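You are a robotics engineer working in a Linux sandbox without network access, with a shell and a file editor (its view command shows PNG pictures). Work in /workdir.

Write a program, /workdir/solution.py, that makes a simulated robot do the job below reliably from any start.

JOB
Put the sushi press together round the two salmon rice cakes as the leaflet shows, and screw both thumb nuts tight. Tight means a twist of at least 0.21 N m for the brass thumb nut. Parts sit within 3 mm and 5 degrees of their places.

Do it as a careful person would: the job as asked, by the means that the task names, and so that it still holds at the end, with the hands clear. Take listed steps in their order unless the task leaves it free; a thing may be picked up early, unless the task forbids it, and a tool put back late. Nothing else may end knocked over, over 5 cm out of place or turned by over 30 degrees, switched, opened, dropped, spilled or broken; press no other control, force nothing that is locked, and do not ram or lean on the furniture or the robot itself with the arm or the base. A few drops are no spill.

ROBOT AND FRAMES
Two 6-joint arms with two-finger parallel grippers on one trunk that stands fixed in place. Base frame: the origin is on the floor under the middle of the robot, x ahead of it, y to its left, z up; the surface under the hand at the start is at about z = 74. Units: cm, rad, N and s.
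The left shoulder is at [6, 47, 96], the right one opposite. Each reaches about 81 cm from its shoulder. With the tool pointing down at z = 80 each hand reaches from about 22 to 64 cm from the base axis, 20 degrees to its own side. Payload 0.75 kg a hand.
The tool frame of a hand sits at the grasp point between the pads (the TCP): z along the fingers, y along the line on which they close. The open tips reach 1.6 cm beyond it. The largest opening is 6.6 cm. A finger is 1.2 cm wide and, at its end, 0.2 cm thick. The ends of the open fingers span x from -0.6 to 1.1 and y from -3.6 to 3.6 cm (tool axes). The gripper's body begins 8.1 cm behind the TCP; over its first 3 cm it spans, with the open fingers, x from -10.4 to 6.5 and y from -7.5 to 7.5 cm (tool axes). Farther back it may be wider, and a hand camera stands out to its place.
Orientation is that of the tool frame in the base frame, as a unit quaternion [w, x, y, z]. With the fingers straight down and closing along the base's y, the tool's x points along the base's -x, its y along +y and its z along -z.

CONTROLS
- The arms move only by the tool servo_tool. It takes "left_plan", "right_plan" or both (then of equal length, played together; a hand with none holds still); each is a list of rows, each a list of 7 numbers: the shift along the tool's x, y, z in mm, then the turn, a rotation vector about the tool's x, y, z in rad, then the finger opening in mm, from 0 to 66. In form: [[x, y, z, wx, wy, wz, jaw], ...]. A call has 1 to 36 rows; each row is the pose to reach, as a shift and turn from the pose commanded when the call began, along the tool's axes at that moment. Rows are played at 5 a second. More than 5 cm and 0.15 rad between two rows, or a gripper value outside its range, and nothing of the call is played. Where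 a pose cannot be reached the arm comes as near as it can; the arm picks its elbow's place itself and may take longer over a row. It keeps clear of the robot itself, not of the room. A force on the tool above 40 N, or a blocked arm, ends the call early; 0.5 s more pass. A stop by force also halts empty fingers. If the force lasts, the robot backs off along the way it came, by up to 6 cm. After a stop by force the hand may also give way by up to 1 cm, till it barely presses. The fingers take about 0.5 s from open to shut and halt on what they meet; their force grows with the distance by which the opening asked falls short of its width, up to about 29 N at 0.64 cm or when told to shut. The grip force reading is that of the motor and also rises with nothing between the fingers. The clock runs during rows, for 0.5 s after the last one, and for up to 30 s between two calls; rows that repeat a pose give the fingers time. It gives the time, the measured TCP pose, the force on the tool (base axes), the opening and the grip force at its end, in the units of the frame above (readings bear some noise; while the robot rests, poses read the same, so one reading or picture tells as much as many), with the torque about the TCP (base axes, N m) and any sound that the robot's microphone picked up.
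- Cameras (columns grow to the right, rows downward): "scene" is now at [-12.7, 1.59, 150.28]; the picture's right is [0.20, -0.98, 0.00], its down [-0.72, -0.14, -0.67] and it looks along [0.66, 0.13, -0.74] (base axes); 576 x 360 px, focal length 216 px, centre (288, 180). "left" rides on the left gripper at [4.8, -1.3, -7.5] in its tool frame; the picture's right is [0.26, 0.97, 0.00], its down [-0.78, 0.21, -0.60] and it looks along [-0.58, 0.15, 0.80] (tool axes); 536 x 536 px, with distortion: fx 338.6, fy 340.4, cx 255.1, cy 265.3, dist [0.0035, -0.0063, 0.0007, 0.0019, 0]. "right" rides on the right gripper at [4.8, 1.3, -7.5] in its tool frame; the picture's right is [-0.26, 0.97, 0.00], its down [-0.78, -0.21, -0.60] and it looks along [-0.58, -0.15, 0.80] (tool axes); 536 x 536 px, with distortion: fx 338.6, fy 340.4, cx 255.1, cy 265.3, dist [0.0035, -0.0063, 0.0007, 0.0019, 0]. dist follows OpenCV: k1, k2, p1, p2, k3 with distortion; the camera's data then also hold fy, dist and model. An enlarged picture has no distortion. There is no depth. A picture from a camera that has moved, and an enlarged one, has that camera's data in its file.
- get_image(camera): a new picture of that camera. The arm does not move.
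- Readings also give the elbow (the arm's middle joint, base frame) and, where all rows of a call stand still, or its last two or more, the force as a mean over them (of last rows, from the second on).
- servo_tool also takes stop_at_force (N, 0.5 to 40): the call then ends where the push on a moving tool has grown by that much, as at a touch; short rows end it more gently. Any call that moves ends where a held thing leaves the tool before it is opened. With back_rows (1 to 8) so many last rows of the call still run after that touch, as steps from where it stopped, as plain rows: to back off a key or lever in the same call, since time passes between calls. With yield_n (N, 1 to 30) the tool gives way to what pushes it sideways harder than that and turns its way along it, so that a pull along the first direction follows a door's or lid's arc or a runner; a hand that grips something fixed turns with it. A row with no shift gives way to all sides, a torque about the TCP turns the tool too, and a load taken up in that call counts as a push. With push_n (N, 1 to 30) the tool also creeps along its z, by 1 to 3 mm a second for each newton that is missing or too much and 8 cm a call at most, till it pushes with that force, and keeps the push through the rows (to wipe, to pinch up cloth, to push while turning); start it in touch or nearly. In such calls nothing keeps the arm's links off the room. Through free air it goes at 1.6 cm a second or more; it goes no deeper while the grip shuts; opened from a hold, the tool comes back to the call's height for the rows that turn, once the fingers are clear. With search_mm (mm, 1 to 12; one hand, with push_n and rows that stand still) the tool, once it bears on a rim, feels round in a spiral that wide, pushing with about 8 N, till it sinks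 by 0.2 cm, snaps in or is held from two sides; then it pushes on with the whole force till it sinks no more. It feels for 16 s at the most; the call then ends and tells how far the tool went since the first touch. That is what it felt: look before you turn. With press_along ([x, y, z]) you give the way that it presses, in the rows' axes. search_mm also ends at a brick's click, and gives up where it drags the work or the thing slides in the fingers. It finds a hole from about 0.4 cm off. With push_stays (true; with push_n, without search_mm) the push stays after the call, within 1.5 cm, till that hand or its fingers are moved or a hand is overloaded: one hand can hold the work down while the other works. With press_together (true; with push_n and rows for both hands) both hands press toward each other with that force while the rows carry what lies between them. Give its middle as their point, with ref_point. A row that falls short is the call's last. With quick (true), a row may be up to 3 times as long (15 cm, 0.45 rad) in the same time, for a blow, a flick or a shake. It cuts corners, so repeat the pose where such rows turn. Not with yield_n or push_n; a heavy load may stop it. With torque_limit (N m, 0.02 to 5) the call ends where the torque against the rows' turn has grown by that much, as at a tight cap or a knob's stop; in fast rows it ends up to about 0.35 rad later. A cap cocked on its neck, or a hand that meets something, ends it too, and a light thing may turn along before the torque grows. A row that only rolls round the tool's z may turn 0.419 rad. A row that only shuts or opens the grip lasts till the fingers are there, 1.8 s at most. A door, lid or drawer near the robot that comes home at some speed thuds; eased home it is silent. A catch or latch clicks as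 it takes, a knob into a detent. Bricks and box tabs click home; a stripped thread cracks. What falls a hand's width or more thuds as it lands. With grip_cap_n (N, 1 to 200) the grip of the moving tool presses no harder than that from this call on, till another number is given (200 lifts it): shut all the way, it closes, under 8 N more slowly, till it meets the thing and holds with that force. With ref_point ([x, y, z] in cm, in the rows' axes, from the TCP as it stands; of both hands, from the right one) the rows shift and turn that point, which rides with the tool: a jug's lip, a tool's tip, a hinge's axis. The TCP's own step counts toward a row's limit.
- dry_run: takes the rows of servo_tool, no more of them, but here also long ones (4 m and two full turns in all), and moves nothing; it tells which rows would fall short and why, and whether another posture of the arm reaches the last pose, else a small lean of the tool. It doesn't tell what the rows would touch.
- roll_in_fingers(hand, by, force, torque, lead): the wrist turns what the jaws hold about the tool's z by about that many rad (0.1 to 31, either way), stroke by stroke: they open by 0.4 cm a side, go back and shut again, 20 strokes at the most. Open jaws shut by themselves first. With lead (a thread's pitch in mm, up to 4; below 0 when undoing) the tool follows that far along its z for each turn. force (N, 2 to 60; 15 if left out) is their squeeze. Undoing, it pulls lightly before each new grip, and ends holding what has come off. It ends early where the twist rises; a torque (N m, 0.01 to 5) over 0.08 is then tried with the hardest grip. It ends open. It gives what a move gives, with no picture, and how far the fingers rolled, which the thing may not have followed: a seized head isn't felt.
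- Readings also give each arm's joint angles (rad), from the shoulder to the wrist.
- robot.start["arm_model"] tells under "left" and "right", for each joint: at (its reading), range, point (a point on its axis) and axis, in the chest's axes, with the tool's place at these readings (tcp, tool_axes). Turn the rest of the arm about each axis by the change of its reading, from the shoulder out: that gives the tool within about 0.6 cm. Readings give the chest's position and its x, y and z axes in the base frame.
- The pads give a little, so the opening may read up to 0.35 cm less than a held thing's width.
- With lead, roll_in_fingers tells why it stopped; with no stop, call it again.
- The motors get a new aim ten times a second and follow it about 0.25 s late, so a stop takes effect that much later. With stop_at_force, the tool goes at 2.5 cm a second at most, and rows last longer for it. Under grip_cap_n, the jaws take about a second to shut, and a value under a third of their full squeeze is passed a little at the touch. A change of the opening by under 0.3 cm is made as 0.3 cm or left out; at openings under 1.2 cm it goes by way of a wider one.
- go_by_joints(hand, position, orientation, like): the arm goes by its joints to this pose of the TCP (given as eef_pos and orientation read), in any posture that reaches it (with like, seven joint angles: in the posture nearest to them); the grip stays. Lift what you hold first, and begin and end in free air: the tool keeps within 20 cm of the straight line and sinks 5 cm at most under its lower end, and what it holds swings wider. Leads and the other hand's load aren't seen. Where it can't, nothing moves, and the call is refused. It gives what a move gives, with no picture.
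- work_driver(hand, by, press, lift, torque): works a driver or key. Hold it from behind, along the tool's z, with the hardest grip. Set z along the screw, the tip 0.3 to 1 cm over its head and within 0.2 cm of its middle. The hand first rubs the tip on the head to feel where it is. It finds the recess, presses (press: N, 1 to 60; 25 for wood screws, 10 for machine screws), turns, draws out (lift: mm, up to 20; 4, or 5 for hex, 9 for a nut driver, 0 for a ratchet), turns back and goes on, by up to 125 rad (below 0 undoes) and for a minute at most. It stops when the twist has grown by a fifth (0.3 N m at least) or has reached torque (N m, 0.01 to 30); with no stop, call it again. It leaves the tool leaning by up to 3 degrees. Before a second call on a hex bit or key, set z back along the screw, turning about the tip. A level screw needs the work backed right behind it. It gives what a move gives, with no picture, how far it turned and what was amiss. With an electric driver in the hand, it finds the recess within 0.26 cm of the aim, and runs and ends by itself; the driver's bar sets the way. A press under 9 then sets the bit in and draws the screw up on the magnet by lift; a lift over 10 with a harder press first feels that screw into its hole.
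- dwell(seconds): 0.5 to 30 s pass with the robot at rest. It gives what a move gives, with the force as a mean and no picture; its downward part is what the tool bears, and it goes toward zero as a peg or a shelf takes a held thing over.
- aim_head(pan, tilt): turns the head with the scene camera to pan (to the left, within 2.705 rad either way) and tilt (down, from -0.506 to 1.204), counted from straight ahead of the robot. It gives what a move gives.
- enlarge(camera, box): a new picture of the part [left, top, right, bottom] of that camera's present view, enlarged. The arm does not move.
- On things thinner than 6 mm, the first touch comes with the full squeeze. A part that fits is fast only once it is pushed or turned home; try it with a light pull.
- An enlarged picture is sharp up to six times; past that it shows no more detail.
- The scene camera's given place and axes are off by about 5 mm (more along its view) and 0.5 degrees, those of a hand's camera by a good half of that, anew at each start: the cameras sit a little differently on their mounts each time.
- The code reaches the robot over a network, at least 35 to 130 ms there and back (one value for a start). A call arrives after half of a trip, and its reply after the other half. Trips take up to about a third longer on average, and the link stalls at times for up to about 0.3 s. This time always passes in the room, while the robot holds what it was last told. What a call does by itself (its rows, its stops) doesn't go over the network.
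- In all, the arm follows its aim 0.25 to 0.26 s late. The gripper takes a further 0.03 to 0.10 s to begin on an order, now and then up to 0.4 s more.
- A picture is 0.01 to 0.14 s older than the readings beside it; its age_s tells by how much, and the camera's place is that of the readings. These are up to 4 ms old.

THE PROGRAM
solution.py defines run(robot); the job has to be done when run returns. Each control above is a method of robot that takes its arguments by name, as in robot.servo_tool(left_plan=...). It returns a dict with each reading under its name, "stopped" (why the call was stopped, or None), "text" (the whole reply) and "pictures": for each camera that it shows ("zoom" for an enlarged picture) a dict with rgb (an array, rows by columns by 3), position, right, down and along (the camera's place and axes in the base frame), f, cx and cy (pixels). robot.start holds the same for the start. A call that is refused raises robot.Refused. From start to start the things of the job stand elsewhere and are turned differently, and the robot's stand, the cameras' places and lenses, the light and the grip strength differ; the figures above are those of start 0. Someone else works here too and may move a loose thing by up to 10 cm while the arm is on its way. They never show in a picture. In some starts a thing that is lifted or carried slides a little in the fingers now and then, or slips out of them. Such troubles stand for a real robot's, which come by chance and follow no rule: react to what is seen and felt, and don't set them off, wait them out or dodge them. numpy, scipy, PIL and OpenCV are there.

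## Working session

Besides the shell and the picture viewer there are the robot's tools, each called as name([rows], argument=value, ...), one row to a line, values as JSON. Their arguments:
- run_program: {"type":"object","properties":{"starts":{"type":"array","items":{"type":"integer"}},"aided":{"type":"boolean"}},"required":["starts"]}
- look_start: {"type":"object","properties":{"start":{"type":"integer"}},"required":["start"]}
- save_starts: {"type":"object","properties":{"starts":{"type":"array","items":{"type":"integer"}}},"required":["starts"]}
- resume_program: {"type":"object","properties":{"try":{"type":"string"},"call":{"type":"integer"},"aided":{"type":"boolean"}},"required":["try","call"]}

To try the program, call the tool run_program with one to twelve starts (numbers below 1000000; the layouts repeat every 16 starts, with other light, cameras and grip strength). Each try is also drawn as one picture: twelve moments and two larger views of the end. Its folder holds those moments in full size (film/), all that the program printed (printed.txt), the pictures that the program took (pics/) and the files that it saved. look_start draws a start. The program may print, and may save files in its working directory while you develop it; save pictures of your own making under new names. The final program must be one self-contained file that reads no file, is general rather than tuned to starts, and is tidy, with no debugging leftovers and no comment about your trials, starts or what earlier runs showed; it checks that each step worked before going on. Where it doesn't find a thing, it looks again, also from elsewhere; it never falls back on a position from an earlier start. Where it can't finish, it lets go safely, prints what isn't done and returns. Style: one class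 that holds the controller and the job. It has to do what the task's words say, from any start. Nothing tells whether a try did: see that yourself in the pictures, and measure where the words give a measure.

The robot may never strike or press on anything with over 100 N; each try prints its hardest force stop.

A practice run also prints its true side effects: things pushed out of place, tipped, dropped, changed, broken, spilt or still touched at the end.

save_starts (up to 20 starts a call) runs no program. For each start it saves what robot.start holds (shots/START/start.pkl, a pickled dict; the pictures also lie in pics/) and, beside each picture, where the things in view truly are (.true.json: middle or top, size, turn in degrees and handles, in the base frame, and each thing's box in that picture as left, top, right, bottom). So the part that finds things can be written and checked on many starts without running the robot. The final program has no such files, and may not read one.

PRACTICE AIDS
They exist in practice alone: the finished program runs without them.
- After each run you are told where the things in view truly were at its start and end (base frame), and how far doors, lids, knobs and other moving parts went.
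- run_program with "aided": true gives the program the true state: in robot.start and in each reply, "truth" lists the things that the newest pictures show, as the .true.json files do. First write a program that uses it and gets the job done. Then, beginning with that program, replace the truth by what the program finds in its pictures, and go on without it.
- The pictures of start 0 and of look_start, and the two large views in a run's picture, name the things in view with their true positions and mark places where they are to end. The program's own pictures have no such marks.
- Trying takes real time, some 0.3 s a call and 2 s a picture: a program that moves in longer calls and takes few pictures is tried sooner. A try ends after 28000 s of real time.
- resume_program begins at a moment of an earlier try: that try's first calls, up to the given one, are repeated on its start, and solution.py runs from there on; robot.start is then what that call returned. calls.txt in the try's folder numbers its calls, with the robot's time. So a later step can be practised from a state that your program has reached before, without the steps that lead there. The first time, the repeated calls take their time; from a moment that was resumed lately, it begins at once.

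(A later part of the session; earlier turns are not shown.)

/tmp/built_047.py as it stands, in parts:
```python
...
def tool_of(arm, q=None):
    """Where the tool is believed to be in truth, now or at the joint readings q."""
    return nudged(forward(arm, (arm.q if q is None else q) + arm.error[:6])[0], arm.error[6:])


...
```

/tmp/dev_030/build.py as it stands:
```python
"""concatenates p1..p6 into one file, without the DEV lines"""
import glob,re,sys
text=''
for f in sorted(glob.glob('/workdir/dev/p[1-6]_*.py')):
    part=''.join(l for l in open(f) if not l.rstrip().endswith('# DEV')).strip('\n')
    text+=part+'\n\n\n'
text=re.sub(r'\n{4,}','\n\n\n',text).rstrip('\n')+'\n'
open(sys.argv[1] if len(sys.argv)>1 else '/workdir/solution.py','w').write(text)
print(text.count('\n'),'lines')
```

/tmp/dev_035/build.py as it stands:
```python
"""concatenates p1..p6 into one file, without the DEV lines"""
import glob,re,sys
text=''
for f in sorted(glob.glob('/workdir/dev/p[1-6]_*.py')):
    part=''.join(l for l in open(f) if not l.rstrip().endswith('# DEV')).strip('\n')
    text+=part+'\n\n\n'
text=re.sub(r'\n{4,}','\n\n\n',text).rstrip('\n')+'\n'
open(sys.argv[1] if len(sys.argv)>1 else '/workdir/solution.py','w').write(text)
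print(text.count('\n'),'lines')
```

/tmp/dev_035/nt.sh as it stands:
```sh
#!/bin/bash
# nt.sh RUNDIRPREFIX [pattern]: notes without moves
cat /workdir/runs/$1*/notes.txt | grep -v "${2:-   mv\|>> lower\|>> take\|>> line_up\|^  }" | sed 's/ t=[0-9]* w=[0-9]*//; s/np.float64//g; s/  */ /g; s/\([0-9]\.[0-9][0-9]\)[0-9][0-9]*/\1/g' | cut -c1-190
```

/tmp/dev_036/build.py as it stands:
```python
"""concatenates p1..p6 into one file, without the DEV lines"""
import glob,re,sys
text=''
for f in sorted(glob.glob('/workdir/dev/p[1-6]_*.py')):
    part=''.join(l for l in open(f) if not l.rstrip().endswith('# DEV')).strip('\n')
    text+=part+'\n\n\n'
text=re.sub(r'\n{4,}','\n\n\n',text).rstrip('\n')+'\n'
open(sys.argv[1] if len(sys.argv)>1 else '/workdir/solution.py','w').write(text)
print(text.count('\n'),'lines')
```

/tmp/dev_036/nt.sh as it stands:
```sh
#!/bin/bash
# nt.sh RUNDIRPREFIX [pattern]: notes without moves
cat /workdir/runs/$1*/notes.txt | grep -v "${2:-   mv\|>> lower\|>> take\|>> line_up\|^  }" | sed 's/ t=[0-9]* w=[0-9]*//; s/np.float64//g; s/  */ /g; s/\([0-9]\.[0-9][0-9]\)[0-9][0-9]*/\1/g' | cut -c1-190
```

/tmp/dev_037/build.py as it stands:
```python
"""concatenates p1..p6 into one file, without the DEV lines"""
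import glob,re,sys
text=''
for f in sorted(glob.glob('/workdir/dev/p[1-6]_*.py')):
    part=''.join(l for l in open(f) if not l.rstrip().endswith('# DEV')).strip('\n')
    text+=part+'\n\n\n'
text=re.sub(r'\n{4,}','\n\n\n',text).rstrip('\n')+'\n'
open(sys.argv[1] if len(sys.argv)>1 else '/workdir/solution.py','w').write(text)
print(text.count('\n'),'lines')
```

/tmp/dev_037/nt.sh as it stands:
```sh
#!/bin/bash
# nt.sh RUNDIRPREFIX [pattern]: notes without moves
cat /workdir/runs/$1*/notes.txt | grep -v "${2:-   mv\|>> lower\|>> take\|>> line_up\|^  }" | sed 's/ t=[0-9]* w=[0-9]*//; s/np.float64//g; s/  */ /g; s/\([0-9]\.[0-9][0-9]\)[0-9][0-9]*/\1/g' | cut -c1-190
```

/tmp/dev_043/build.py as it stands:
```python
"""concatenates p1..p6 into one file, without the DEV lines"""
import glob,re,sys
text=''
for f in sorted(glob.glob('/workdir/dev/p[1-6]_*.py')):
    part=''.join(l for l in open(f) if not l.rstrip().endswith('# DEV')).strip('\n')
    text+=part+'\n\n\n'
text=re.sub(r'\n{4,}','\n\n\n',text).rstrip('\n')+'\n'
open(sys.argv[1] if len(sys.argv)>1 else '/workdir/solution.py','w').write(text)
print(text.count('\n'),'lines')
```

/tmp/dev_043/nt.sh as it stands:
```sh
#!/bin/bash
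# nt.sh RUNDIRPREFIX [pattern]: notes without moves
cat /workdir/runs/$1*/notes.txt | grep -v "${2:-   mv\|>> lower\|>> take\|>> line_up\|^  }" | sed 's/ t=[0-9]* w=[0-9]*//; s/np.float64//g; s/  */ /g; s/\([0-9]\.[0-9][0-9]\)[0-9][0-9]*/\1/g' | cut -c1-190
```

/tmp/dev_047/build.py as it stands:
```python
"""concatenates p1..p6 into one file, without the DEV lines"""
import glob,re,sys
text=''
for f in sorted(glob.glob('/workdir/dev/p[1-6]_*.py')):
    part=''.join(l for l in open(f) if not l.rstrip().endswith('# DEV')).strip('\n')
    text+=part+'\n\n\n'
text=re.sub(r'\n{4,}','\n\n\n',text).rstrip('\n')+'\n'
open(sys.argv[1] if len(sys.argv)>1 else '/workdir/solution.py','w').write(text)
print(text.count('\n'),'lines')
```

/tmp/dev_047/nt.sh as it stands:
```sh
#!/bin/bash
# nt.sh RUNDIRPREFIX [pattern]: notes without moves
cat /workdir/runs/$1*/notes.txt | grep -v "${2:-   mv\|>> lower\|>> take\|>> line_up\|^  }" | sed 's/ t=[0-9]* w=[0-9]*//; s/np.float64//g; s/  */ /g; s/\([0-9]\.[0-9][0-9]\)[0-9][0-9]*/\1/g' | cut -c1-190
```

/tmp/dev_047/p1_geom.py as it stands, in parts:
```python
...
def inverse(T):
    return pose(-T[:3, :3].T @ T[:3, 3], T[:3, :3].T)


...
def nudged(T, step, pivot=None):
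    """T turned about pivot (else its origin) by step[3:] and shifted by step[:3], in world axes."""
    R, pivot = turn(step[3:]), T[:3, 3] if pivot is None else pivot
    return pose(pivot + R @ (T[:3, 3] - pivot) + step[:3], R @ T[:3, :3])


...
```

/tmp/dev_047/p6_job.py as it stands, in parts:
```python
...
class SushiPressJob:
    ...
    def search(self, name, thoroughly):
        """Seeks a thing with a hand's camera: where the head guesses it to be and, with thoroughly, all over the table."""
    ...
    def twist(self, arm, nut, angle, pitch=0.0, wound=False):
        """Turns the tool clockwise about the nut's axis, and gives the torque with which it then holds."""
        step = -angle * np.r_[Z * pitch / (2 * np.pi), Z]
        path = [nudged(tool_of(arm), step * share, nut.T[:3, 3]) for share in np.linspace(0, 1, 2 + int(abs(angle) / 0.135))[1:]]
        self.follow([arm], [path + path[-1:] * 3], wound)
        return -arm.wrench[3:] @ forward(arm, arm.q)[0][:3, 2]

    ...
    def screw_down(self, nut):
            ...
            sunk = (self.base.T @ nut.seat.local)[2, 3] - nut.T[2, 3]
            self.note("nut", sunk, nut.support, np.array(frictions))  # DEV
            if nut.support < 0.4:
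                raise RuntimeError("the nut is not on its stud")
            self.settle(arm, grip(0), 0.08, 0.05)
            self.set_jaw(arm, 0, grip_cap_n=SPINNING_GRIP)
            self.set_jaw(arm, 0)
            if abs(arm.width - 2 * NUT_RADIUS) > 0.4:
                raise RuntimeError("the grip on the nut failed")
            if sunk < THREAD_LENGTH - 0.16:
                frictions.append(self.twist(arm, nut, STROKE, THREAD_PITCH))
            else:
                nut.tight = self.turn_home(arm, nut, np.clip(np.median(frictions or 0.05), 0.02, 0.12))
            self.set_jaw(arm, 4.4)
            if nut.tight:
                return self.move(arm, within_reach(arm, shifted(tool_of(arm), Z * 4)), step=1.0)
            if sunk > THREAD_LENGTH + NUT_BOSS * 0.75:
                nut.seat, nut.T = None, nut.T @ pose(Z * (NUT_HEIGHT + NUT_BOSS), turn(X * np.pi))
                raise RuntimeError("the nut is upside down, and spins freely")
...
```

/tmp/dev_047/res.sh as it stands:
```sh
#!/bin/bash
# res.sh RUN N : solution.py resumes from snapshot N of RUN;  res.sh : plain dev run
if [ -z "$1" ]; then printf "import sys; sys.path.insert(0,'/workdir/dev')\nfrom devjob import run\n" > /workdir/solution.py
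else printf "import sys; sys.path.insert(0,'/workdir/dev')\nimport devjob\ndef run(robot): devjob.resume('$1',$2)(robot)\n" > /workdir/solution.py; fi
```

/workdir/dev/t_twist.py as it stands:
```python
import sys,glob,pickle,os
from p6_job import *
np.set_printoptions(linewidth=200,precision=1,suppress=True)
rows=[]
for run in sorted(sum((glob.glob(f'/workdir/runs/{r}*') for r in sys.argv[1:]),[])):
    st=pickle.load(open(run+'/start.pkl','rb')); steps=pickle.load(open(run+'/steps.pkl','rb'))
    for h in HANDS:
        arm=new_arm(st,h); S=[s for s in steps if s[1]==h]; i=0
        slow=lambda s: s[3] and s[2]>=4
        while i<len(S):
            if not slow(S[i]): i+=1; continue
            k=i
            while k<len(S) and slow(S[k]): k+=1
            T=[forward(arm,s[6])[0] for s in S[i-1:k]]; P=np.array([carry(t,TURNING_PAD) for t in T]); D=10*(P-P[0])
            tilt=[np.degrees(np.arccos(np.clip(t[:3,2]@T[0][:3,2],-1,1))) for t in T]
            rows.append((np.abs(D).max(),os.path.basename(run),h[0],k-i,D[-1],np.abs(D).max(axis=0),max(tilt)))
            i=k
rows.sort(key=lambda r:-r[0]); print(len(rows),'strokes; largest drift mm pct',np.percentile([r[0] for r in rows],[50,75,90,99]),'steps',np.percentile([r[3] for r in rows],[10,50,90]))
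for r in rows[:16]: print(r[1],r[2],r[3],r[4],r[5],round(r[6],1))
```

```bash
cd /workdir; cat > /tmp/e.py <<'E'
p='/workdir/dev/p6_job.py'; s=open(p).read()
a='''        """Turns the tool clockwise about the nut's axis, and gives the torque with which it then holds."""
        step = -angle * np.r_[Z * pitch / (2 * np.pi), Z]
        path = [nudged(tool_of(arm), step * share, nut.T[:3, 3]) for share in np.linspace(0, 1, 2 + int(abs(angle) / 0.135))[1:]]
'''
b='''        """Turns the tool clockwise about the nut as it was gripped, and gives the torque with which it then holds.

        A gripping hand that has drifted, and drawn the press along, is led back meanwhile.
        """
        middle, step = (tool_of(arm) @ arm.hold)[:3, 3], -angle * np.r_[Z * pitch / (2 * np.pi), Z]
        step[:2] = (nut.T[:2, 3] - middle[:2]) * (arm.jaw == 0)
        path = [nudged(tool_of(arm), step * share, middle) for share in np.linspace(0, 1, 2 + int(abs(angle) / 0.135))[1:]]
'''
assert a in s; s=s.replace(a,b)
a='''                raise RuntimeError("the grip on the nut failed")
            if sunk'''
b='''                raise RuntimeError("the grip on the nut failed")
            arm.hold = inverse(tool_of(arm)) @ nut.T
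            if sunk'''
assert a in s; s=s.replace(a,b)
open(p,'w').write(s)
E
python3 /tmp/e.py; grep -n -A8 "^def nudged" dev/p1_geom.py; grep -n "twist" dev/devjob.py; dev/res.sh
```

```text
55:def nudged(T, step, pivot=None):
56-    """T turned about pivot (else its origin) by step[3:] and shifted by step[:3], in world axes."""
57-    R, pivot = turn(step[3:]), T[:3, 3] if pivot is None else pivot
58-    return pose(pivot + R @ (T[:3, 3] - pivot) + step[:3], R @ T[:3, :3])
59-
60-
61-def difference(A, B):
62-    """The step that nudged() needs to bring B to A."""
63-    return np.r_[A[:3, 3] - B[:3, 3], rotvec_of(A[:3, :3] @ B[:3, :3].T)]
```

run_program(starts=[653,643,662,663,664,665,666,667,668,669,670,671], aided=false)

```text
start 653: the program ran to its end; ended at 1587 s after 1072 calls; force stops 0; side effects: none; picture: runs/048_start653/film.png
truly, at the start (base frame, cm): sushi press base middle [58.1, 6.6, 80.3], turned -104.0 degrees; long slotted board middle [33.9, 25.6, 76.4], turned -94.0 degrees; salmon rice cake middle [40.5, -19.4, 76.4], turned -89.0 degrees; pressing block middle [53.0, -16.8, 75.8], turned -82.0 degrees; long slotted board middle [48.0, 32.0, 76.4], turned -65.0 degrees; salmon rice cake middle [40.1, -27.4, 76.4], turned -96.0 degrees; pressing block middle [54.7, -27.5, 75.8], turned -61.0 degrees; short slotted board middle [53.1, 42.9, 76.1], turned -1.0 degrees; short slotted board middle [62.7, 33.8, 76.1], turned 21.0 degrees; short slotted board middle [62.9, 28.0, 76.1], turned 9.0 degrees; clamp bar middle [39.8, 6.4, 74.8], turned -92.0 degrees; brass thumb nut middle [64.3, -14.2, 74.8], turned 120.0 degrees; brass thumb nut middle [62.8, -24.8, 74.8], turned 67.0 degrees; blue oblong platter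 middle [40.3, -23.4, 74.4], turned -93.0 degrees; leaflet middle [80.1, -5.0, 87.3], turned -85.0 degrees
truly, at the end (base frame, cm): sushi press base middle [31.7, 0.8, 80.3], turned -91.0 degrees; long slotted board middle [34.9, 0.7, 78.2], turned -91.0 degrees; pressing block middle [31.8, 3.9, 81.4], turned -92.0 degrees; long slotted board middle [28.5, 0.9, 78.2], turned -91.0 degrees; pressing block middle [31.6, -2.5, 81.4], turned -1.0 degrees; short slotted board middle [31.7, 0.8, 78.5], turned -2.0 degrees; short slotted board middle [31.8, 7.2, 78.5], turned -2.0 degrees; short slotted board middle [31.6, -5.7, 78.5], turned -1.0 degrees; clamp bar middle [31.6, 0.8, 84.0], turned -91.0 degrees; brass thumb nut middle [31.5, -10.4, 85.7], turned 157.0 degrees; brass thumb nut middle [31.9, 12.0, 85.7], turned 32.0 degrees; blue oblong platter middle [40.3, -23.4, 74.4], turned -93.0 degrees
The press is together, and both nuts are tight.

start 643: the program ran to its end; ended at 1612 s after 1098 calls; force stops 0; side effects: none; picture: runs/048_start643/film.png
truly, at the start (base frame, cm): sushi press base middle [57.3, 5.0, 80.3], turned -90.0 degrees; long slotted board middle [39.6, 26.5, 76.4], turned -83.0 degrees; salmon rice cake middle [38.2, -19.2, 76.4], turned -57.0 degrees; pressing block middle [55.0, -15.8, 75.8], turned -74.0 degrees; long slotted board middle [48.7, 34.0, 76.4], turned -108.0 degrees; salmon rice cake middle [42.1, -26.2, 76.4], turned -64.0 degrees; pressing block middle [54.6, -28.2, 75.8], turned -68.0 degrees; short slotted board middle [64.4, 42.3, 76.1], turned 20.0 degrees; short slotted board middle [67.4, 31.2, 76.1], turned 6.0 degrees; short slotted board middle [54.1, 21.4, 76.1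], turned 5.0 degrees; clamp bar middle [43.6, 2.1, 74.8], turned -71.0 degrees; brass thumb nut middle [62.9, -17.9, 74.8], turned 113.0 degrees; brass thumb nut middle [64.4, -23.2, 74.8], turned 85.0 degrees; blue oblong platter middle [40.1, -22.7, 74.4], turned -61.0 degrees
truly, at the end (base frame, cm): sushi press base middle [31.7, 1.0, 80.3], turned -90.0 degrees; long slotted board middle [28.5, 1.0, 78.2], turned -90.0 degrees; pressing block middle [31.6, 4.3, 81.4], turned 0.0 degrees; long slotted board middle [34.9, 1.0, 78.2], turned 90.0 degrees; pressing block middle [31.6, -2.2, 81.4], turned 0.0 degrees; short slotted board middle [31.7, 7.4, 78.5], turned 0.0 degrees; short slotted board middle [31.7, -5.4, 78.5], turned 0.0 degrees; short slotted board middle [31.7, 1.0, 78.5], turned 0.0 degrees; clamp bar middle [31.7, 1.1, 84.0], turned -90.0 degrees; brass thumb nut middle [31.8, -10.2, 85.7], turned 112.0 degrees; brass thumb nut middle [31.7, 12.2, 85.7], turned 68.0 degrees; blue oblong platter middle [40.1, -22.7, 74.4], turned -60.0 degrees
Trouble: the nut is not where it was.
The press is together, and both nuts are tight.

start 662: the program ran to its end; ended at 1646 s after 1136 calls; force stops 0; side effects: none; picture: runs/048_start662/film.png
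truly, at the start (base frame, cm): sushi press base middle [57.4, 5.8, 80.3], turned -84.0 degrees; long slotted board middle [41.0, 31.6, 76.4], turned -66.0 degrees; salmon rice cake middle [35.1, -14.6, 76.4], turned -97.0 degrees; pressing block middle [46.0, -16.8, 75.8], turned -125.0 degrees; long slotted board middle [50.2, 33.5, 76.4], turned -83.0 degrees; salmon rice cake middle [33.6, -22.4, 76.4], turned -104.0 degrees; pressing block middle [55.2, -22.4, 75.8], turned -104.0 degrees; short slotted board middle [65.9, 39.6, 76.1], turned 4.0 degrees; short slotted board middle [65.3, 31.6, 76.1], turned -15.0 degrees; short slotted board middle [59.2, 25.7, 76.1], turned 15.0 degrees; clamp bar middle [40.7, 4.9, 74.8], turned -72.0 degrees; brass thumb nut middle [62.1, -19.2, 74.8], turned 93.0 degrees; brass thumb nut middle [61.9, -26.3, 74.8], turned 92.0 degrees; blue oblong platter middle [34.4, -18.5, 74.4], turned -101.0 degrees
truly, at the end (base frame, cm): sushi press base middle [34.7, 6.3, 80.3], turned -78.0 degrees; long slotted board middle [31.6, 5.7, 78.2], turned -78.0 degrees; pressing block middle [35.4, 3.2, 81.4], turned -78.0 degrees; long slotted board middle [37.9, 7.0, 78.2], turned -78.0 degrees; pressing block middle [34.2, 9.4, 81.4], turned -78.0 degrees; short slotted board middle [33.4, 12.6, 78.5], turned 12.0 degrees; short slotted board middle [36.0, 0.0, 78.5], turned 12.0 degrees; short slotted board middle [34.7, 6.3, 78.5], turned 12.0 degrees; clamp bar middle [34.6, 6.3, 84.0], turned -78.0 degrees; brass thumb nut middle [32.4, 17.3, 85.7], turned 161.0 degrees; brass thumb nut middle [37.0, -4.6, 85.7], turned 10.0 degrees; blue oblong platter middle [34.4, -18.5, 74.4], turned -101.0 degrees
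The press is together, and both nuts are tight.

start 663: the program ran to its end; ended at 1631 s after 1082 calls; force stops 0; side effects: none; picture: runs/048_start663/film.png
truly, at the start (base frame, cm): sushi press base middle [53.2, 4.8, 80.3], turned -89.0 degrees; long slotted board middle [35.6, 30.7, 76.4], turned -124.0 degrees; salmon rice cake middle [39.8, -16.1, 76.4], turned -91.0 degrees; pressing block middle [54.4, -15.2, 75.8], turned -87.0 degrees; long slotted board middle [49.3, 32.9, 76.4], turned -90.0 degrees; salmon rice cake middle [39.1, -24.0, 76.4], turned -98.0 degrees; pressing block middle [58.5, -25.4, 75.8], turned -96.0 degrees; short slotted board middle [72.4, 35.6, 76.1], turned -36.0 degrees; short slotted board middle [57.8, 37.4, 76.1], turned -20.0 degrees; short slotted board middle [61.4, 24.2, 76.1], turned 17.0 degrees; clamp bar middle [42.0, 4.9, 74.8], turned -95.0 degrees; brass thumb nut middle [63.6, -13.5, 74.8], turned 114.0 degrees; brass thumb nut middle [64.8, -24.6, 74.8], turned 111.0 degrees; blue oblong platter middle [39.4, -20.0, 74.4], turned -95.0 degrees
truly, at the end (base frame, cm): sushi press base middle [31.5, 4.2, 80.3], turned -90.0 degrees; long slotted board middle [34.7, 4.2, 78.2], turned 89.0 degrees; pressing block middle [31.5, 7.5, 81.4], turned -91.0 degrees; long slotted board middle [28.3, 4.3, 78.2], turned -90.0 degrees; pressing block middle [31.4, 1.1, 81.4], turned -91.0 degrees; short slotted board middle [31.5, -2.1, 78.5], turned -1.0 degrees; short slotted board middle [31.5, 4.3, 78.5], turned -1.0 degrees; short slotted board middle [31.6, 10.6, 78.5], turned -1.0 degrees; clamp bar middle [31.6, 4.1, 84.0], turned -91.0 degrees; brass thumb nut middle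 [31.4, -7.0, 85.7], turned 171.0 degrees; brass thumb nut middle [31.6, 15.4, 85.7], turned 123.0 degrees; blue oblong platter middle [39.4, -20.0, 74.4], turned -95.0 degrees
The press is together, and both nuts are tight.

start 664: the program ran to its end; ended at 1796 s after 1280 calls; force stops 0; side effects: none; picture: runs/048_start664/film.png
truly, at the start (base frame, cm): sushi press base middle [56.8, 5.6, 80.3], turned -101.0 degrees; long slotted board middle [41.9, 31.7, 76.4], turned -58.0 degrees; salmon rice cake middle [35.0, -7.0, 76.4], turned -93.0 degrees; pressing block middle [46.0, -18.1, 75.8], turned -89.0 degrees; long slotted board middle [50.9, 33.8, 76.4], turned -83.0 degrees; salmon rice cake middle [34.0, -14.9, 76.4], turned -100.0 degrees; pressing block middle [54.1, -16.0, 75.8], turned -116.0 degrees; short slotted board middle [64.2, 38.3, 76.1], turned -9.0 degrees; short slotted board middle [65.4, 30.9, 76.1], turned -6.0 degrees; short slotted board middle [59.5, 25.9, 76.1], turned 3.0 degrees; clamp bar middle [43.2, 3.8, 74.8], turned -88.0 degrees; brass thumb nut middle [63.0, -16.9, 74.8], turned 90.0 degrees; brass thumb nut middle [71.7, -22.9, 74.8], turned 53.0 degrees; blue oblong platter middle [34.5, -11.0, 74.4], turned -97.0 degrees
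truly, at the end (base frame, cm): sushi press base middle [47.3, -1.8, 80.3], turned -81.0 degrees; long slotted board middle [50.5, -1.3, 78.2], turned -81.0 degrees; pressing block middle [46.8, 1.2, 81.4], turned -170.0 degrees; long slotted board middle [44.2, -2.4, 78.2], turned -81.0 degrees; pressing block middle [47.8, -5.0, 81.4], turned -80.0 degrees; short slotted board middle [46.3, 4.5, 78.5], turned 10.0 degrees; short slotted board middle [48.3, -8.1, 78.5], turned -170.0 degrees; short slotted board middle [47.3, -1.8, 78.5], turned 10.0 degrees; clamp bar middle [47.2, -1.9, 84.0], turned -81.0 degrees; brass thumb nut middle [45.5, 9.3, 85.7], turned 76.0 degrees; brass thumb nut middle [49.2, -12.8, 85.7], turned 156.0 degrees
Trouble: the bar is not where it was.
Trouble: stopped in row 3 (left hand): the held thing left the tool; the commanded pose is now the measured one.
The press is together, and both nuts are tight.

start 665: the program ran to its end; ended at 1495 s after 1058 calls; force stops 0; side effects: none; picture: runs/048_start665/film.png
truly, at the start (base frame, cm): sushi press base middle [58.5, 4.5, 80.3], turned -60.0 degrees; long slotted board middle [33.9, 32.0, 76.4], turned -86.0 degrees; salmon rice cake middle [40.4, -18.7, 76.4], turned -67.0 degrees; pressing block middle [54.0, -17.0, 75.8], turned -98.0 degrees; long slotted board middle [41.1, 29.6, 76.4], turned -82.0 degrees; salmon rice cake middle [43.0, -26.2, 76.4], turned -74.0 degrees; pressing block middle [55.5, -25.4, 75.8], turned -79.0 degrees; short slotted board middle [56.1, 39.1, 76.1], turned -1.0 degrees; short slotted board middle [66.3, 23.1, 76.1], turned 3.0 degrees; short slotted board middle [51.1, 31.4, 76.1], turned -11.0 degrees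; clamp bar middle [40.0, 4.5, 74.8], turned -77.0 degrees; brass thumb nut middle [62.7, -16.1, 74.8], turned 113.0 degrees; brass thumb nut middle [68.7, -19.0, 74.8], turned 64.0 degrees; blue oblong platter middle [41.7, -22.5, 74.4], turned -71.0 degrees
truly, at the end (base frame, cm): sushi press base middle [31.5, 0.9, 80.3], turned -92.0 degrees; long slotted board middle [34.7, 0.8, 78.2], turned -92.0 degrees; pressing block middle [31.6, 4.1, 81.4], turned -92.0 degrees; long slotted board middle [28.3, 1.0, 78.2], turned -92.0 degrees; pressing block middle [31.3, -2.3, 81.4], turned -2.0 degrees; short slotted board middle [31.7, 7.3, 78.5], turned -2.0 degrees; short slotted board middle [31.3, -5.5, 78.5], turned -2.0 degrees; short slotted board middle [31.5, 0.9, 78.5], turned -2.0 degrees; clamp bar middle [31.5, 1.0, 84.0], turned -92.0 degrees; brass thumb nut middle [31.8, 12.1, 85.7], turned 110.0 degrees; brass thumb nut middle [31.2, -10.3, 85.7], turned 63.0 degrees; blue oblong platter middle [41.7, -22.5, 74.4], turned -71.0 degrees
The press is together, and both nuts are tight.

start 666: the program ran to its end; ended at 1504 s after 1085 calls; force stops 0; side effects: none; picture: runs/048_start666/film.png
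truly, at the start (base frame, cm): sushi press base middle [57.2, 4.4, 80.3], turned -94.0 degrees; long slotted board middle [43.6, 36.6, 76.4], turned -99.0 degrees; salmon rice cake middle [37.1, -17.1, 76.4], turned -68.0 degrees; pressing block middle [51.5, -16.6, 75.8], turned -66.0 degrees; long slotted board middle [49.9, 35.0, 76.4], turned -92.0 degrees; salmon rice cake middle [39.5, -24.7, 76.4], turned -75.0 degrees; pressing block middle [57.9, -26.4, 75.8], turned -70.0 degrees; short slotted board middle [63.4, 37.2, 76.1], turned -6.0 degrees; short slotted board middle [61.4, 22.5, 76.1], turned 16.0 degrees; short slotted board middle [58.8, 31.0, 76.1], turned -6.0 degrees; clamp bar middle [40.2, 7.4, 74.8], turned -66.0 degrees; brass thumb nut middle [64.5, -15.8, 74.8], turned 89.0 degrees; brass thumb nut middle [71.3, -21.2, 74.8], turned 73.0 degrees; blue oblong platter middle [38.3, -20.9, 74.4], turned -72.0 degrees
truly, at the end (base frame, cm): sushi press base middle [34.5, 3.0, 80.3], turned -80.0 degrees; long slotted board middle [37.6, 3.6, 78.2], turned -80.0 degrees; pressing block middle [34.9, -0.1, 81.4], turned -80.0 degrees; long slotted board middle [31.3, 2.5, 78.2], turned -80.0 degrees; pressing block middle [33.9, 6.3, 81.4], turned 10.0 degrees; short slotted board middle [33.3, 9.3, 78.5], turned 10.0 degrees; short slotted board middle [35.5, -3.2, 78.5], turned 10.0 degrees; short slotted board middle [34.4, 3.0, 78.5], turned 10.0 degrees; clamp bar middle [34.4, 3.1, 84.0], turned -80.0 degrees; brass thumb nut middle [32.5, 14.1, 85.7], turned 93.0 degrees; brass thumb nut middle [36.4, -8.0, 85.7], turned 101.0 degrees; blue oblong platter middle [38.3, -20.9, 74.4], turned -72.0 degrees
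The press is together, and both nuts are tight.

start 667: the program ran to its end; ended at 1492 s after 1074 calls; force stops 0; side effects: none; picture: runs/048_start667/film.png
truly, at the start (base frame, cm): sushi press base middle [57.3, 4.3, 80.3], turned -85.0 degrees; long slotted board middle [43.6, 31.8, 76.4], turned -73.0 degrees; salmon rice cake middle [44.7, -20.9, 76.4], turned -108.0 degrees; pressing block middle [54.3, -16.7, 75.8], turned -99.0 degrees; long slotted board middle [52.0, 34.5, 76.4], turned -93.0 degrees; salmon rice cake middle [41.7, -28.4, 76.4], turned -115.0 degrees; pressing block middle [55.5, -28.4, 75.8], turned -110.0 degrees; short slotted board middle [61.4, 43.2, 76.1], turned 5.0 degrees; short slotted board middle [60.6, 33.8, 76.1], turned -28.0 degrees; short slotted board middle [61.0, 26.7, 76.1], turned 14.0 degrees; clamp bar middle [44.0, 8.6, 74.8], turned -103.0 degrees; brass thumb nut middle [64.4, -17.0, 74.8], turned 86.0 degrees; brass thumb nut middle [71.3, -26.1, 74.8], turned 91.0 degrees; blue oblong platter middle [43.2, -24.6, 74.4], turned -112.0 degrees
truly, at the end (base frame, cm): sushi press base middle [33.2, 1.8, 80.3], turned -91.0 degrees; long slotted board middle [30.0, 1.8, 78.2], turned -91.0 degrees; pressing block middle [33.2, 4.9, 81.4], turned -91.0 degrees; long slotted board middle [36.4, 1.7, 78.2], turned -91.0 degrees; pressing block middle [33.1, -1.4, 81.4], turned -91.0 degrees; short slotted board middle [33.2, 1.8, 78.5], turned -1.0 degrees; short slotted board middle [33.3, 8.2, 78.5], turned -1.0 degrees; short slotted board middle [33.1, -4.6, 78.5], turned -1.0 degrees; clamp bar middle [33.1, 1.7, 84.0], turned -91.0 degrees; brass thumb nut middle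 [33.3, 13.0, 85.7], turned 64.0 degrees; brass thumb nut middle [33.0, -9.4, 85.7], turned 169.0 degrees; blue oblong platter middle [43.2, -24.6, 74.4], turned -112.0 degrees
The press is together, and both nuts are tight.

start 668: the program ran to its end; ended at 1725 s after 1165 calls; force stops 0; side effects: none; picture: runs/048_start668/film.png
truly, at the start (base frame, cm): sushi press base middle [55.1, 7.8, 80.3], turned -101.0 degrees; long slotted board middle [44.8, 37.5, 76.4], turned -82.0 degrees; salmon rice cake middle [39.1, -15.6, 76.4], turned -102.0 degrees; pressing block middle [53.1, -12.8, 75.8], turned -94.0 degrees; long slotted board middle [52.1, 36.7, 76.4], turned -89.0 degrees; salmon rice cake middle [36.9, -23.3, 76.4], turned -109.0 degrees; pressing block middle [56.7, -24.1, 75.8], turned -82.0 degrees; short slotted board middle [61.7, 40.7, 76.1], turned 16.0 degrees; short slotted board middle [66.3, 33.9, 76.1], turned 15.0 degrees; short slotted board middle [60.8, 27.4, 76.1], turned 10.0 degrees; clamp bar middle [40.5, 5.3, 74.8], turned -99.0 degrees; brass thumb nut middle [66.6, -15.0, 74.8], turned 64.0 degrees; brass thumb nut middle [65.3, -27.3, 74.8], turned 79.0 degrees; blue oblong platter middle [38.0, -19.5, 74.4], turned -106.0 degrees
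truly, at the end (base frame, cm): sushi press base middle [31.6, 5.8, 80.3], turned -94.0 degrees; long slotted board middle [28.4, 6.0, 78.2], turned -94.0 degrees; pressing block middle [31.7, 9.0, 81.4], turned -94.0 degrees; long slotted board middle [34.8, 5.6, 78.2], turned -94.0 degrees; pressing block middle [31.3, 2.6, 81.4], turned -4.0 degrees; short slotted board middle [31.6, 5.8, 78.5], turned -4.0 degrees; short slotted board middle [31.1, -0.5, 78.5], turned -4.0 degrees; short slotted board middle [32.0, 12.2, 78.5], turned -4.0 degrees; clamp bar middle [31.5, 5.7, 84.0], turned -94.0 degrees; brass thumb nut middle [30.9, -5.4, 85.7], turned 75.0 degrees; brass thumb nut middle [32.3, 17.0, 85.7], turned 52.0 degrees; blue oblong platter middle [38.0, -19.5, 74.4], turned -106.0 degrees
Trouble: stopped in row 4 (left hand): the held thing left the tool; the commanded pose is now the measured one.
Trouble: stopped in row 5 (left hand): the held thing left the tool; the commanded pose is now the measured one.
The press is together, and both nuts are tight.

start 669: the program ran to its end; ended at 1553 s after 1112 calls; force stops 0; side effects: none; picture: runs/048_start669/film.png
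truly, at the start (base frame, cm): sushi press base middle [58.1, 6.6, 80.3], turned -104.0 degrees; long slotted board middle [33.9, 25.6, 76.4], turned -94.0 degrees; salmon rice cake middle [40.5, -19.4, 76.4], turned -89.0 degrees; pressing block middle [53.0, -16.8, 75.8], turned -82.0 degrees; long slotted board middle [48.0, 32.0, 76.4], turned -65.0 degrees; salmon rice cake middle [40.1, -27.4, 76.4], turned -96.0 degrees; pressing block middle [54.7, -27.5, 75.8], turned -61.0 degrees; short slotted board middle [53.1, 42.9, 76.1], turned -1.0 degrees; short slotted board middle [62.7, 33.8, 76.1], turned 21.0 degrees; short slotted board middle [62.9, 28.0, 76.1], turned 9.0 degrees; clamp bar middle [39.8, 6.4, 74.8], turned -92.0 degrees; brass thumb nut middle [64.3, -14.2, 74.8], turned 120.0 degrees; brass thumb nut middle [62.8, -24.8, 74.8], turned 67.0 degrees; blue oblong platter middle [40.3, -23.4, 74.4], turned -93.0 degrees
truly, at the end (base frame, cm): sushi press base middle [32.0, 0.1, 80.3], turned -91.0 degrees; long slotted board middle [35.3, 0.0, 78.2], turned -91.0 degrees; pressing block middle [32.2, 3.3, 81.4], turned -91.0 degrees; long slotted board middle [28.9, 0.2, 78.2], turned -91.0 degrees; pressing block middle [31.9, -3.2, 81.4], turned -1.0 degrees; short slotted board middle [32.1, 0.1, 78.5], turned -1.0 degrees; short slotted board middle [32.2, 6.5, 78.5], turned -2.0 degrees; short slotted board middle [31.9, -6.3, 78.5], turned -1.0 degrees; clamp bar middle [32.0, 0.1, 84.0], turned -91.0 degrees; brass thumb nut middle [31.8, -11.1, 85.7], turned 133.0 degrees; brass thumb nut middle [32.2, 11.3, 85.7], turned 64.0 degrees; blue oblong platter middle [40.3, -23.4, 74.4], turned -93.0 degrees
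The press is together, and both nuts are tight.

start 670: the program ran to its end; ended at 1582 s after 1076 calls; force stops 0; side effects: none; picture: runs/048_start670/film.png
truly, at the start (base frame, cm): sushi press base middle [57.4, 5.4, 80.3], turned -101.0 degrees; long slotted board middle [31.2, 23.6, 76.4], turned -122.0 degrees; salmon rice cake middle [43.3, -21.0, 76.4], turned -68.0 degrees; pressing block middle [55.0, -17.1, 75.8], turned -89.0 degrees; long slotted board middle [48.5, 30.0, 76.4], turned -76.0 degrees; salmon rice cake middle [45.8, -28.6, 76.4], turned -75.0 degrees; pressing block middle [56.6, -24.7, 75.8], turned -86.0 degrees; short slotted board middle [51.5, 42.9, 76.1], turned -13.0 degrees; short slotted board middle [58.2, 30.8, 76.1], turned 6.0 degrees; short slotted board middle [59.6, 23.0, 76.1], turned 10.0 degrees; clamp bar middle [39.1, 1.2, 74.8], turned -105.0 degrees; brass thumb nut middle [63.3, -17.8, 74.8], turned 122.0 degrees; brass thumb nut middle [64.0, -25.6, 74.8], turned 103.0 degrees; blue oblong platter middle [44.5, -24.8, 74.4], turned -72.0 degrees; leaflet middle [79.4, 16.2, 87.3], turned -91.0 degrees
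truly, at the end (base frame, cm): sushi press base middle [31.9, -0.4, 80.3], turned -90.0 degrees; long slotted board middle [35.0, -0.4, 78.2], turned -90.0 degrees; pressing block middle [31.8, 2.8, 81.4], turned -90.0 degrees; long slotted board middle [28.7, -0.4, 78.2], turned -90.0 degrees; pressing block middle [31.8, -3.6, 81.4], turned -90.0 degrees; short slotted board middle [31.8, -0.4, 78.5], turned 0.0 degrees; short slotted board middle [31.9, 6.0, 78.5], turned 0.0 degrees; short slotted board middle [31.8, -6.8, 78.5], turned 0.0 degrees; clamp bar middle [31.8, -0.3, 84.0], turned -90.0 degrees; brass thumb nut middle [32.0, 10.8, 85.7], turned 134.0 degrees; brass thumb nut middle [31.8, -11.6, 85.7], turned -165.0 degrees; blue oblong platter middle [44.5, -24.8, 74.4], turned -72.0 degrees
Trouble: the nut is not where it was.
The press is together, and both nuts are tight.

start 671: the program ran to its end; ended at 1596 s after 1131 calls; force stops 0; side effects: none; picture: runs/048_start671/film.png
truly, at the start (base frame, cm): sushi press base middle [58.2, 4.6, 80.3], turned -103.0 degrees; long slotted board middle [32.0, 27.6, 76.4], turned -61.0 degrees; salmon rice cake middle [45.6, -19.9, 76.4], turned -86.0 degrees; pressing block middle [55.3, -15.4, 75.8], turned -83.0 degrees; long slotted board middle [48.2, 31.3, 76.4], turned -113.0 degrees; salmon rice cake middle [45.6, -27.9, 76.4], turned -93.0 degrees; pressing block middle [54.2, -24.5, 75.8], turned -90.0 degrees; short slotted board middle [60.8, 39.0, 76.1], turned -2.0 degrees; short slotted board middle [67.0, 23.6, 76.1], turned 1.0 degrees; short slotted board middle [59.2, 28.6, 76.1], turned 1.0 degrees; clamp bar middle [43.0, 0.2, 74.8], turned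 -100.0 degrees; brass thumb nut middle [62.5, -13.6, 74.8], turned 119.0 degrees; brass thumb nut middle [62.4, -21.7, 74.8], turned 81.0 degrees; blue oblong platter middle [45.6, -23.9, 74.4], turned -90.0 degrees
truly, at the end (base frame, cm): sushi press base middle [32.6, 1.1, 80.3], turned -91.0 degrees; long slotted board middle [29.4, 1.1, 78.2], turned -91.0 degrees; salmon rice cake middle [32.6, 4.3, 78.0], turned -91.0 degrees; pressing block middle [32.6, 4.2, 81.4], turned -2.0 degrees; long slotted board middle [35.8, 0.9, 78.2], turned 89.0 degrees; pressing block middle [32.5, -2.1, 81.4], turned -1.0 degrees; short slotted board middle [32.6, 1.0, 78.5], turned -1.0 degrees; short slotted board middle [32.5, -5.3, 78.5], turned -1.0 degrees; short slotted board middle [32.7, 7.4, 78.5], turned -1.0 degrees; clamp bar middle [32.5, 1.0, 84.0], turned -91.0 degrees; brass thumb nut middle [32.8, 12.3, 85.7], turned 121.0 degrees; brass thumb nut middle [32.4, -10.1, 85.7], turned 68.0 degrees; blue oblong platter middle [45.6, -23.9, 74.4], turned -90.0 degrees
Trouble: stopped in row 5 (left hand): the held thing left the tool; the commanded pose is now the measured one.
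The press is together, and both nuts are tight.
```

```bash
cd /workdir; cp /tmp/built_047.py solution.py; dev/py dev/t_twist.py 048 | head -8; for r in 046 048; do echo run $r; for d in runs/${r}_*; do dev/nt.sh $(basename $d) | awk '/\] turn /{a=b;b=c;c=$5;t=1;next} t&&!/\] turn /{if(c>0.25) printf "[%s %s %s] ",a,b,c; t=0;a=b=c=""}'; done | fold -w 200; echo; done
```

```text
36 strokes; largest drift mm pct [1.8 2.3 2.9 3.7] steps [ 2.5 12.5 19. ]
048_start663 r 5 [ 4.  -2.1 -0.4] [4.  2.1 0.4] 0.6
048_start663 r 19 [-2.  -0.4 -3. ] [2.  1.3 3.1] 2.2
048_start669 l 19 [ 2.1  2.  -0.7] [3.1 2.  0.7] 1.5
048_start668 l 20 [-3.   1.5 -2. ] [3.  2.4 2. ] 1.8
048_start662 l 19 [ 0.1  2.9 -1.1] [1.9 2.9 1.6] 1.3
048_start664 l 6 [2.4 0.8 1. ] [2.7 1.1 1.3] 0.3
048_start643 l 19 [-0.6 -0.7 -1.5] [2.7 1.8 1.5] 1.7
run 046
[0.08 0.16 0.32] [0.20 0.30 0.38] [  0.31] [0.10 0.28 0.30] [ -0.07 0.34] [ -0.07 0.36] [ -0.05 0.39] [0.02 0.18 0.36] [0.06 0.13 0.32] [0.10 0.27 0.33] [0.07 0.26 0.37] [0.00 0.16 0.34] [0.09 0.12 0.
36] [0.27 0.30 0.36] [0.04 0.21 0.37] [0.12 0.10 0.43] [-0.01 0.28 0.33] [-0.00 0.05 0.27] [ -0.10 0.49] [  0.55] [0.06 0.11 0.31] [0.11 0.25 0.37] [0.04 0.17 0.34] [  0.55] [0.1 0.30 0.33] [0.28 0.27
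 0.33] 
run 048
[0.12 -0.13 0.36] [0.01 0.14 0.37] [ -0.14 0.41] [-0.02 0.20 0.31] [0.30 0.30 0.39] [0.07 0.10 0.32] [0.04 0.28 0.33] [0.13 0.26 0.35] [0.04 0.17 0.32] [0.11 0.31 0.33] [0.13 0.29 0.34] [-0.02 0.09 0.
38] [ 0.29 0.33] [0.24 0.27 0.33] [-0.01 0.09 0.32] [0.10 0.04 0.41] [0.01 0.25 0.27] [  0.37] [-0.03 0.12 0.35] [0.17 -0.00 0.37] [0.17 0.02 0.35] [ 0.18 0.32] [-0.03 0.12 0.41] [-0.07 0.29 0.31] [0.
00 0.16 0.33] 
```

```bash
cd /workdir; cat > /tmp/tq.py <<'E'
import glob,re,numpy as np
free=[];fin=[];per=[]
for f in sorted(glob.glob('/workdir/runs/04[4568]_*/notes.txt')):
    seq=[]
    def flush():
        global seq
        if seq:
            free.extend(seq[:-4]); 
            if len(seq)>8: per.append(np.mean(seq[:-4]))
            if seq[-1]>=0.31: fin.append(seq[-1])
        seq=[]
    for l in open(f):
        m=re.search(r'\] turn (.*)',l)
        if m: seq.append(float(re.findall(r'-?\d+\.?\d*(?:e-?\d+)?',m.group(1).replace('np.float64',''))[-1]))
        elif re.search(r'\] (scan|TROUBLE|end)',l): flush()
    flush()
free=np.array(free);print(len(free),free.mean().round(3),free.std().round(3),np.percentile(free,[1,10,50,90,99,100]).round(2))
print('per nut mean',np.percentile(per,[0,10,50,90,100]).round(2)); print('final',len(fin),np.percentile(fin,[0,10,50,90,100]).round(2))
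E
python3 /tmp/tq.py
```

```text
1235 0.008 0.036 [-0.06 -0.03  0.01  0.05  0.08  0.3 ]
per nut mean [-0.05 -0.01  0.01  0.02  0.08]
final 96 [0.31 0.32 0.36 0.43 0.57]
```

```bash
cd /workdir; dev/py dev/build.py /tmp/built_049.py; rm -rf /tmp/dev_049; cp -r dev /tmp/dev_049; diff /tmp/built_047.py /tmp/built_049.py; awk 'length>130' /tmp/built_049.py | wc -l; cp /tmp/built_049.py solution.py
```

```text
2071 lines
1858,1860c1858,1864
<         """Turns the tool clockwise about the nut's axis, and gives the torque with which it then holds."""
<         step = -angle * np.r_[Z * pitch / (2 * np.pi), Z]
<         path = [nudged(tool_of(arm), step * share, nut.T[:3, 3]) for share in np.linspace(0, 1, 2 + int(abs(angle) / 0.135))[1:]]
---
>         """Turns the tool clockwise about the nut as it was gripped, and gives the torque with which it then holds.
> 
>         A gripping hand that has drifted, and drawn the press along, is led back meanwhile.
>         """
>         middle, step = (tool_of(arm) @ arm.hold)[:3, 3], -angle * np.r_[Z * pitch / (2 * np.pi), Z]
>         step[:2] = (nut.T[:2, 3] - middle[:2]) * (arm.jaw == 0)
>         path = [nudged(tool_of(arm), step * share, middle) for share in np.linspace(0, 1, 2 + int(abs(angle) / 0.135))[1:]]
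1895a1900
>             arm.hold = inverse(tool_of(arm)) @ nut.T
0
```

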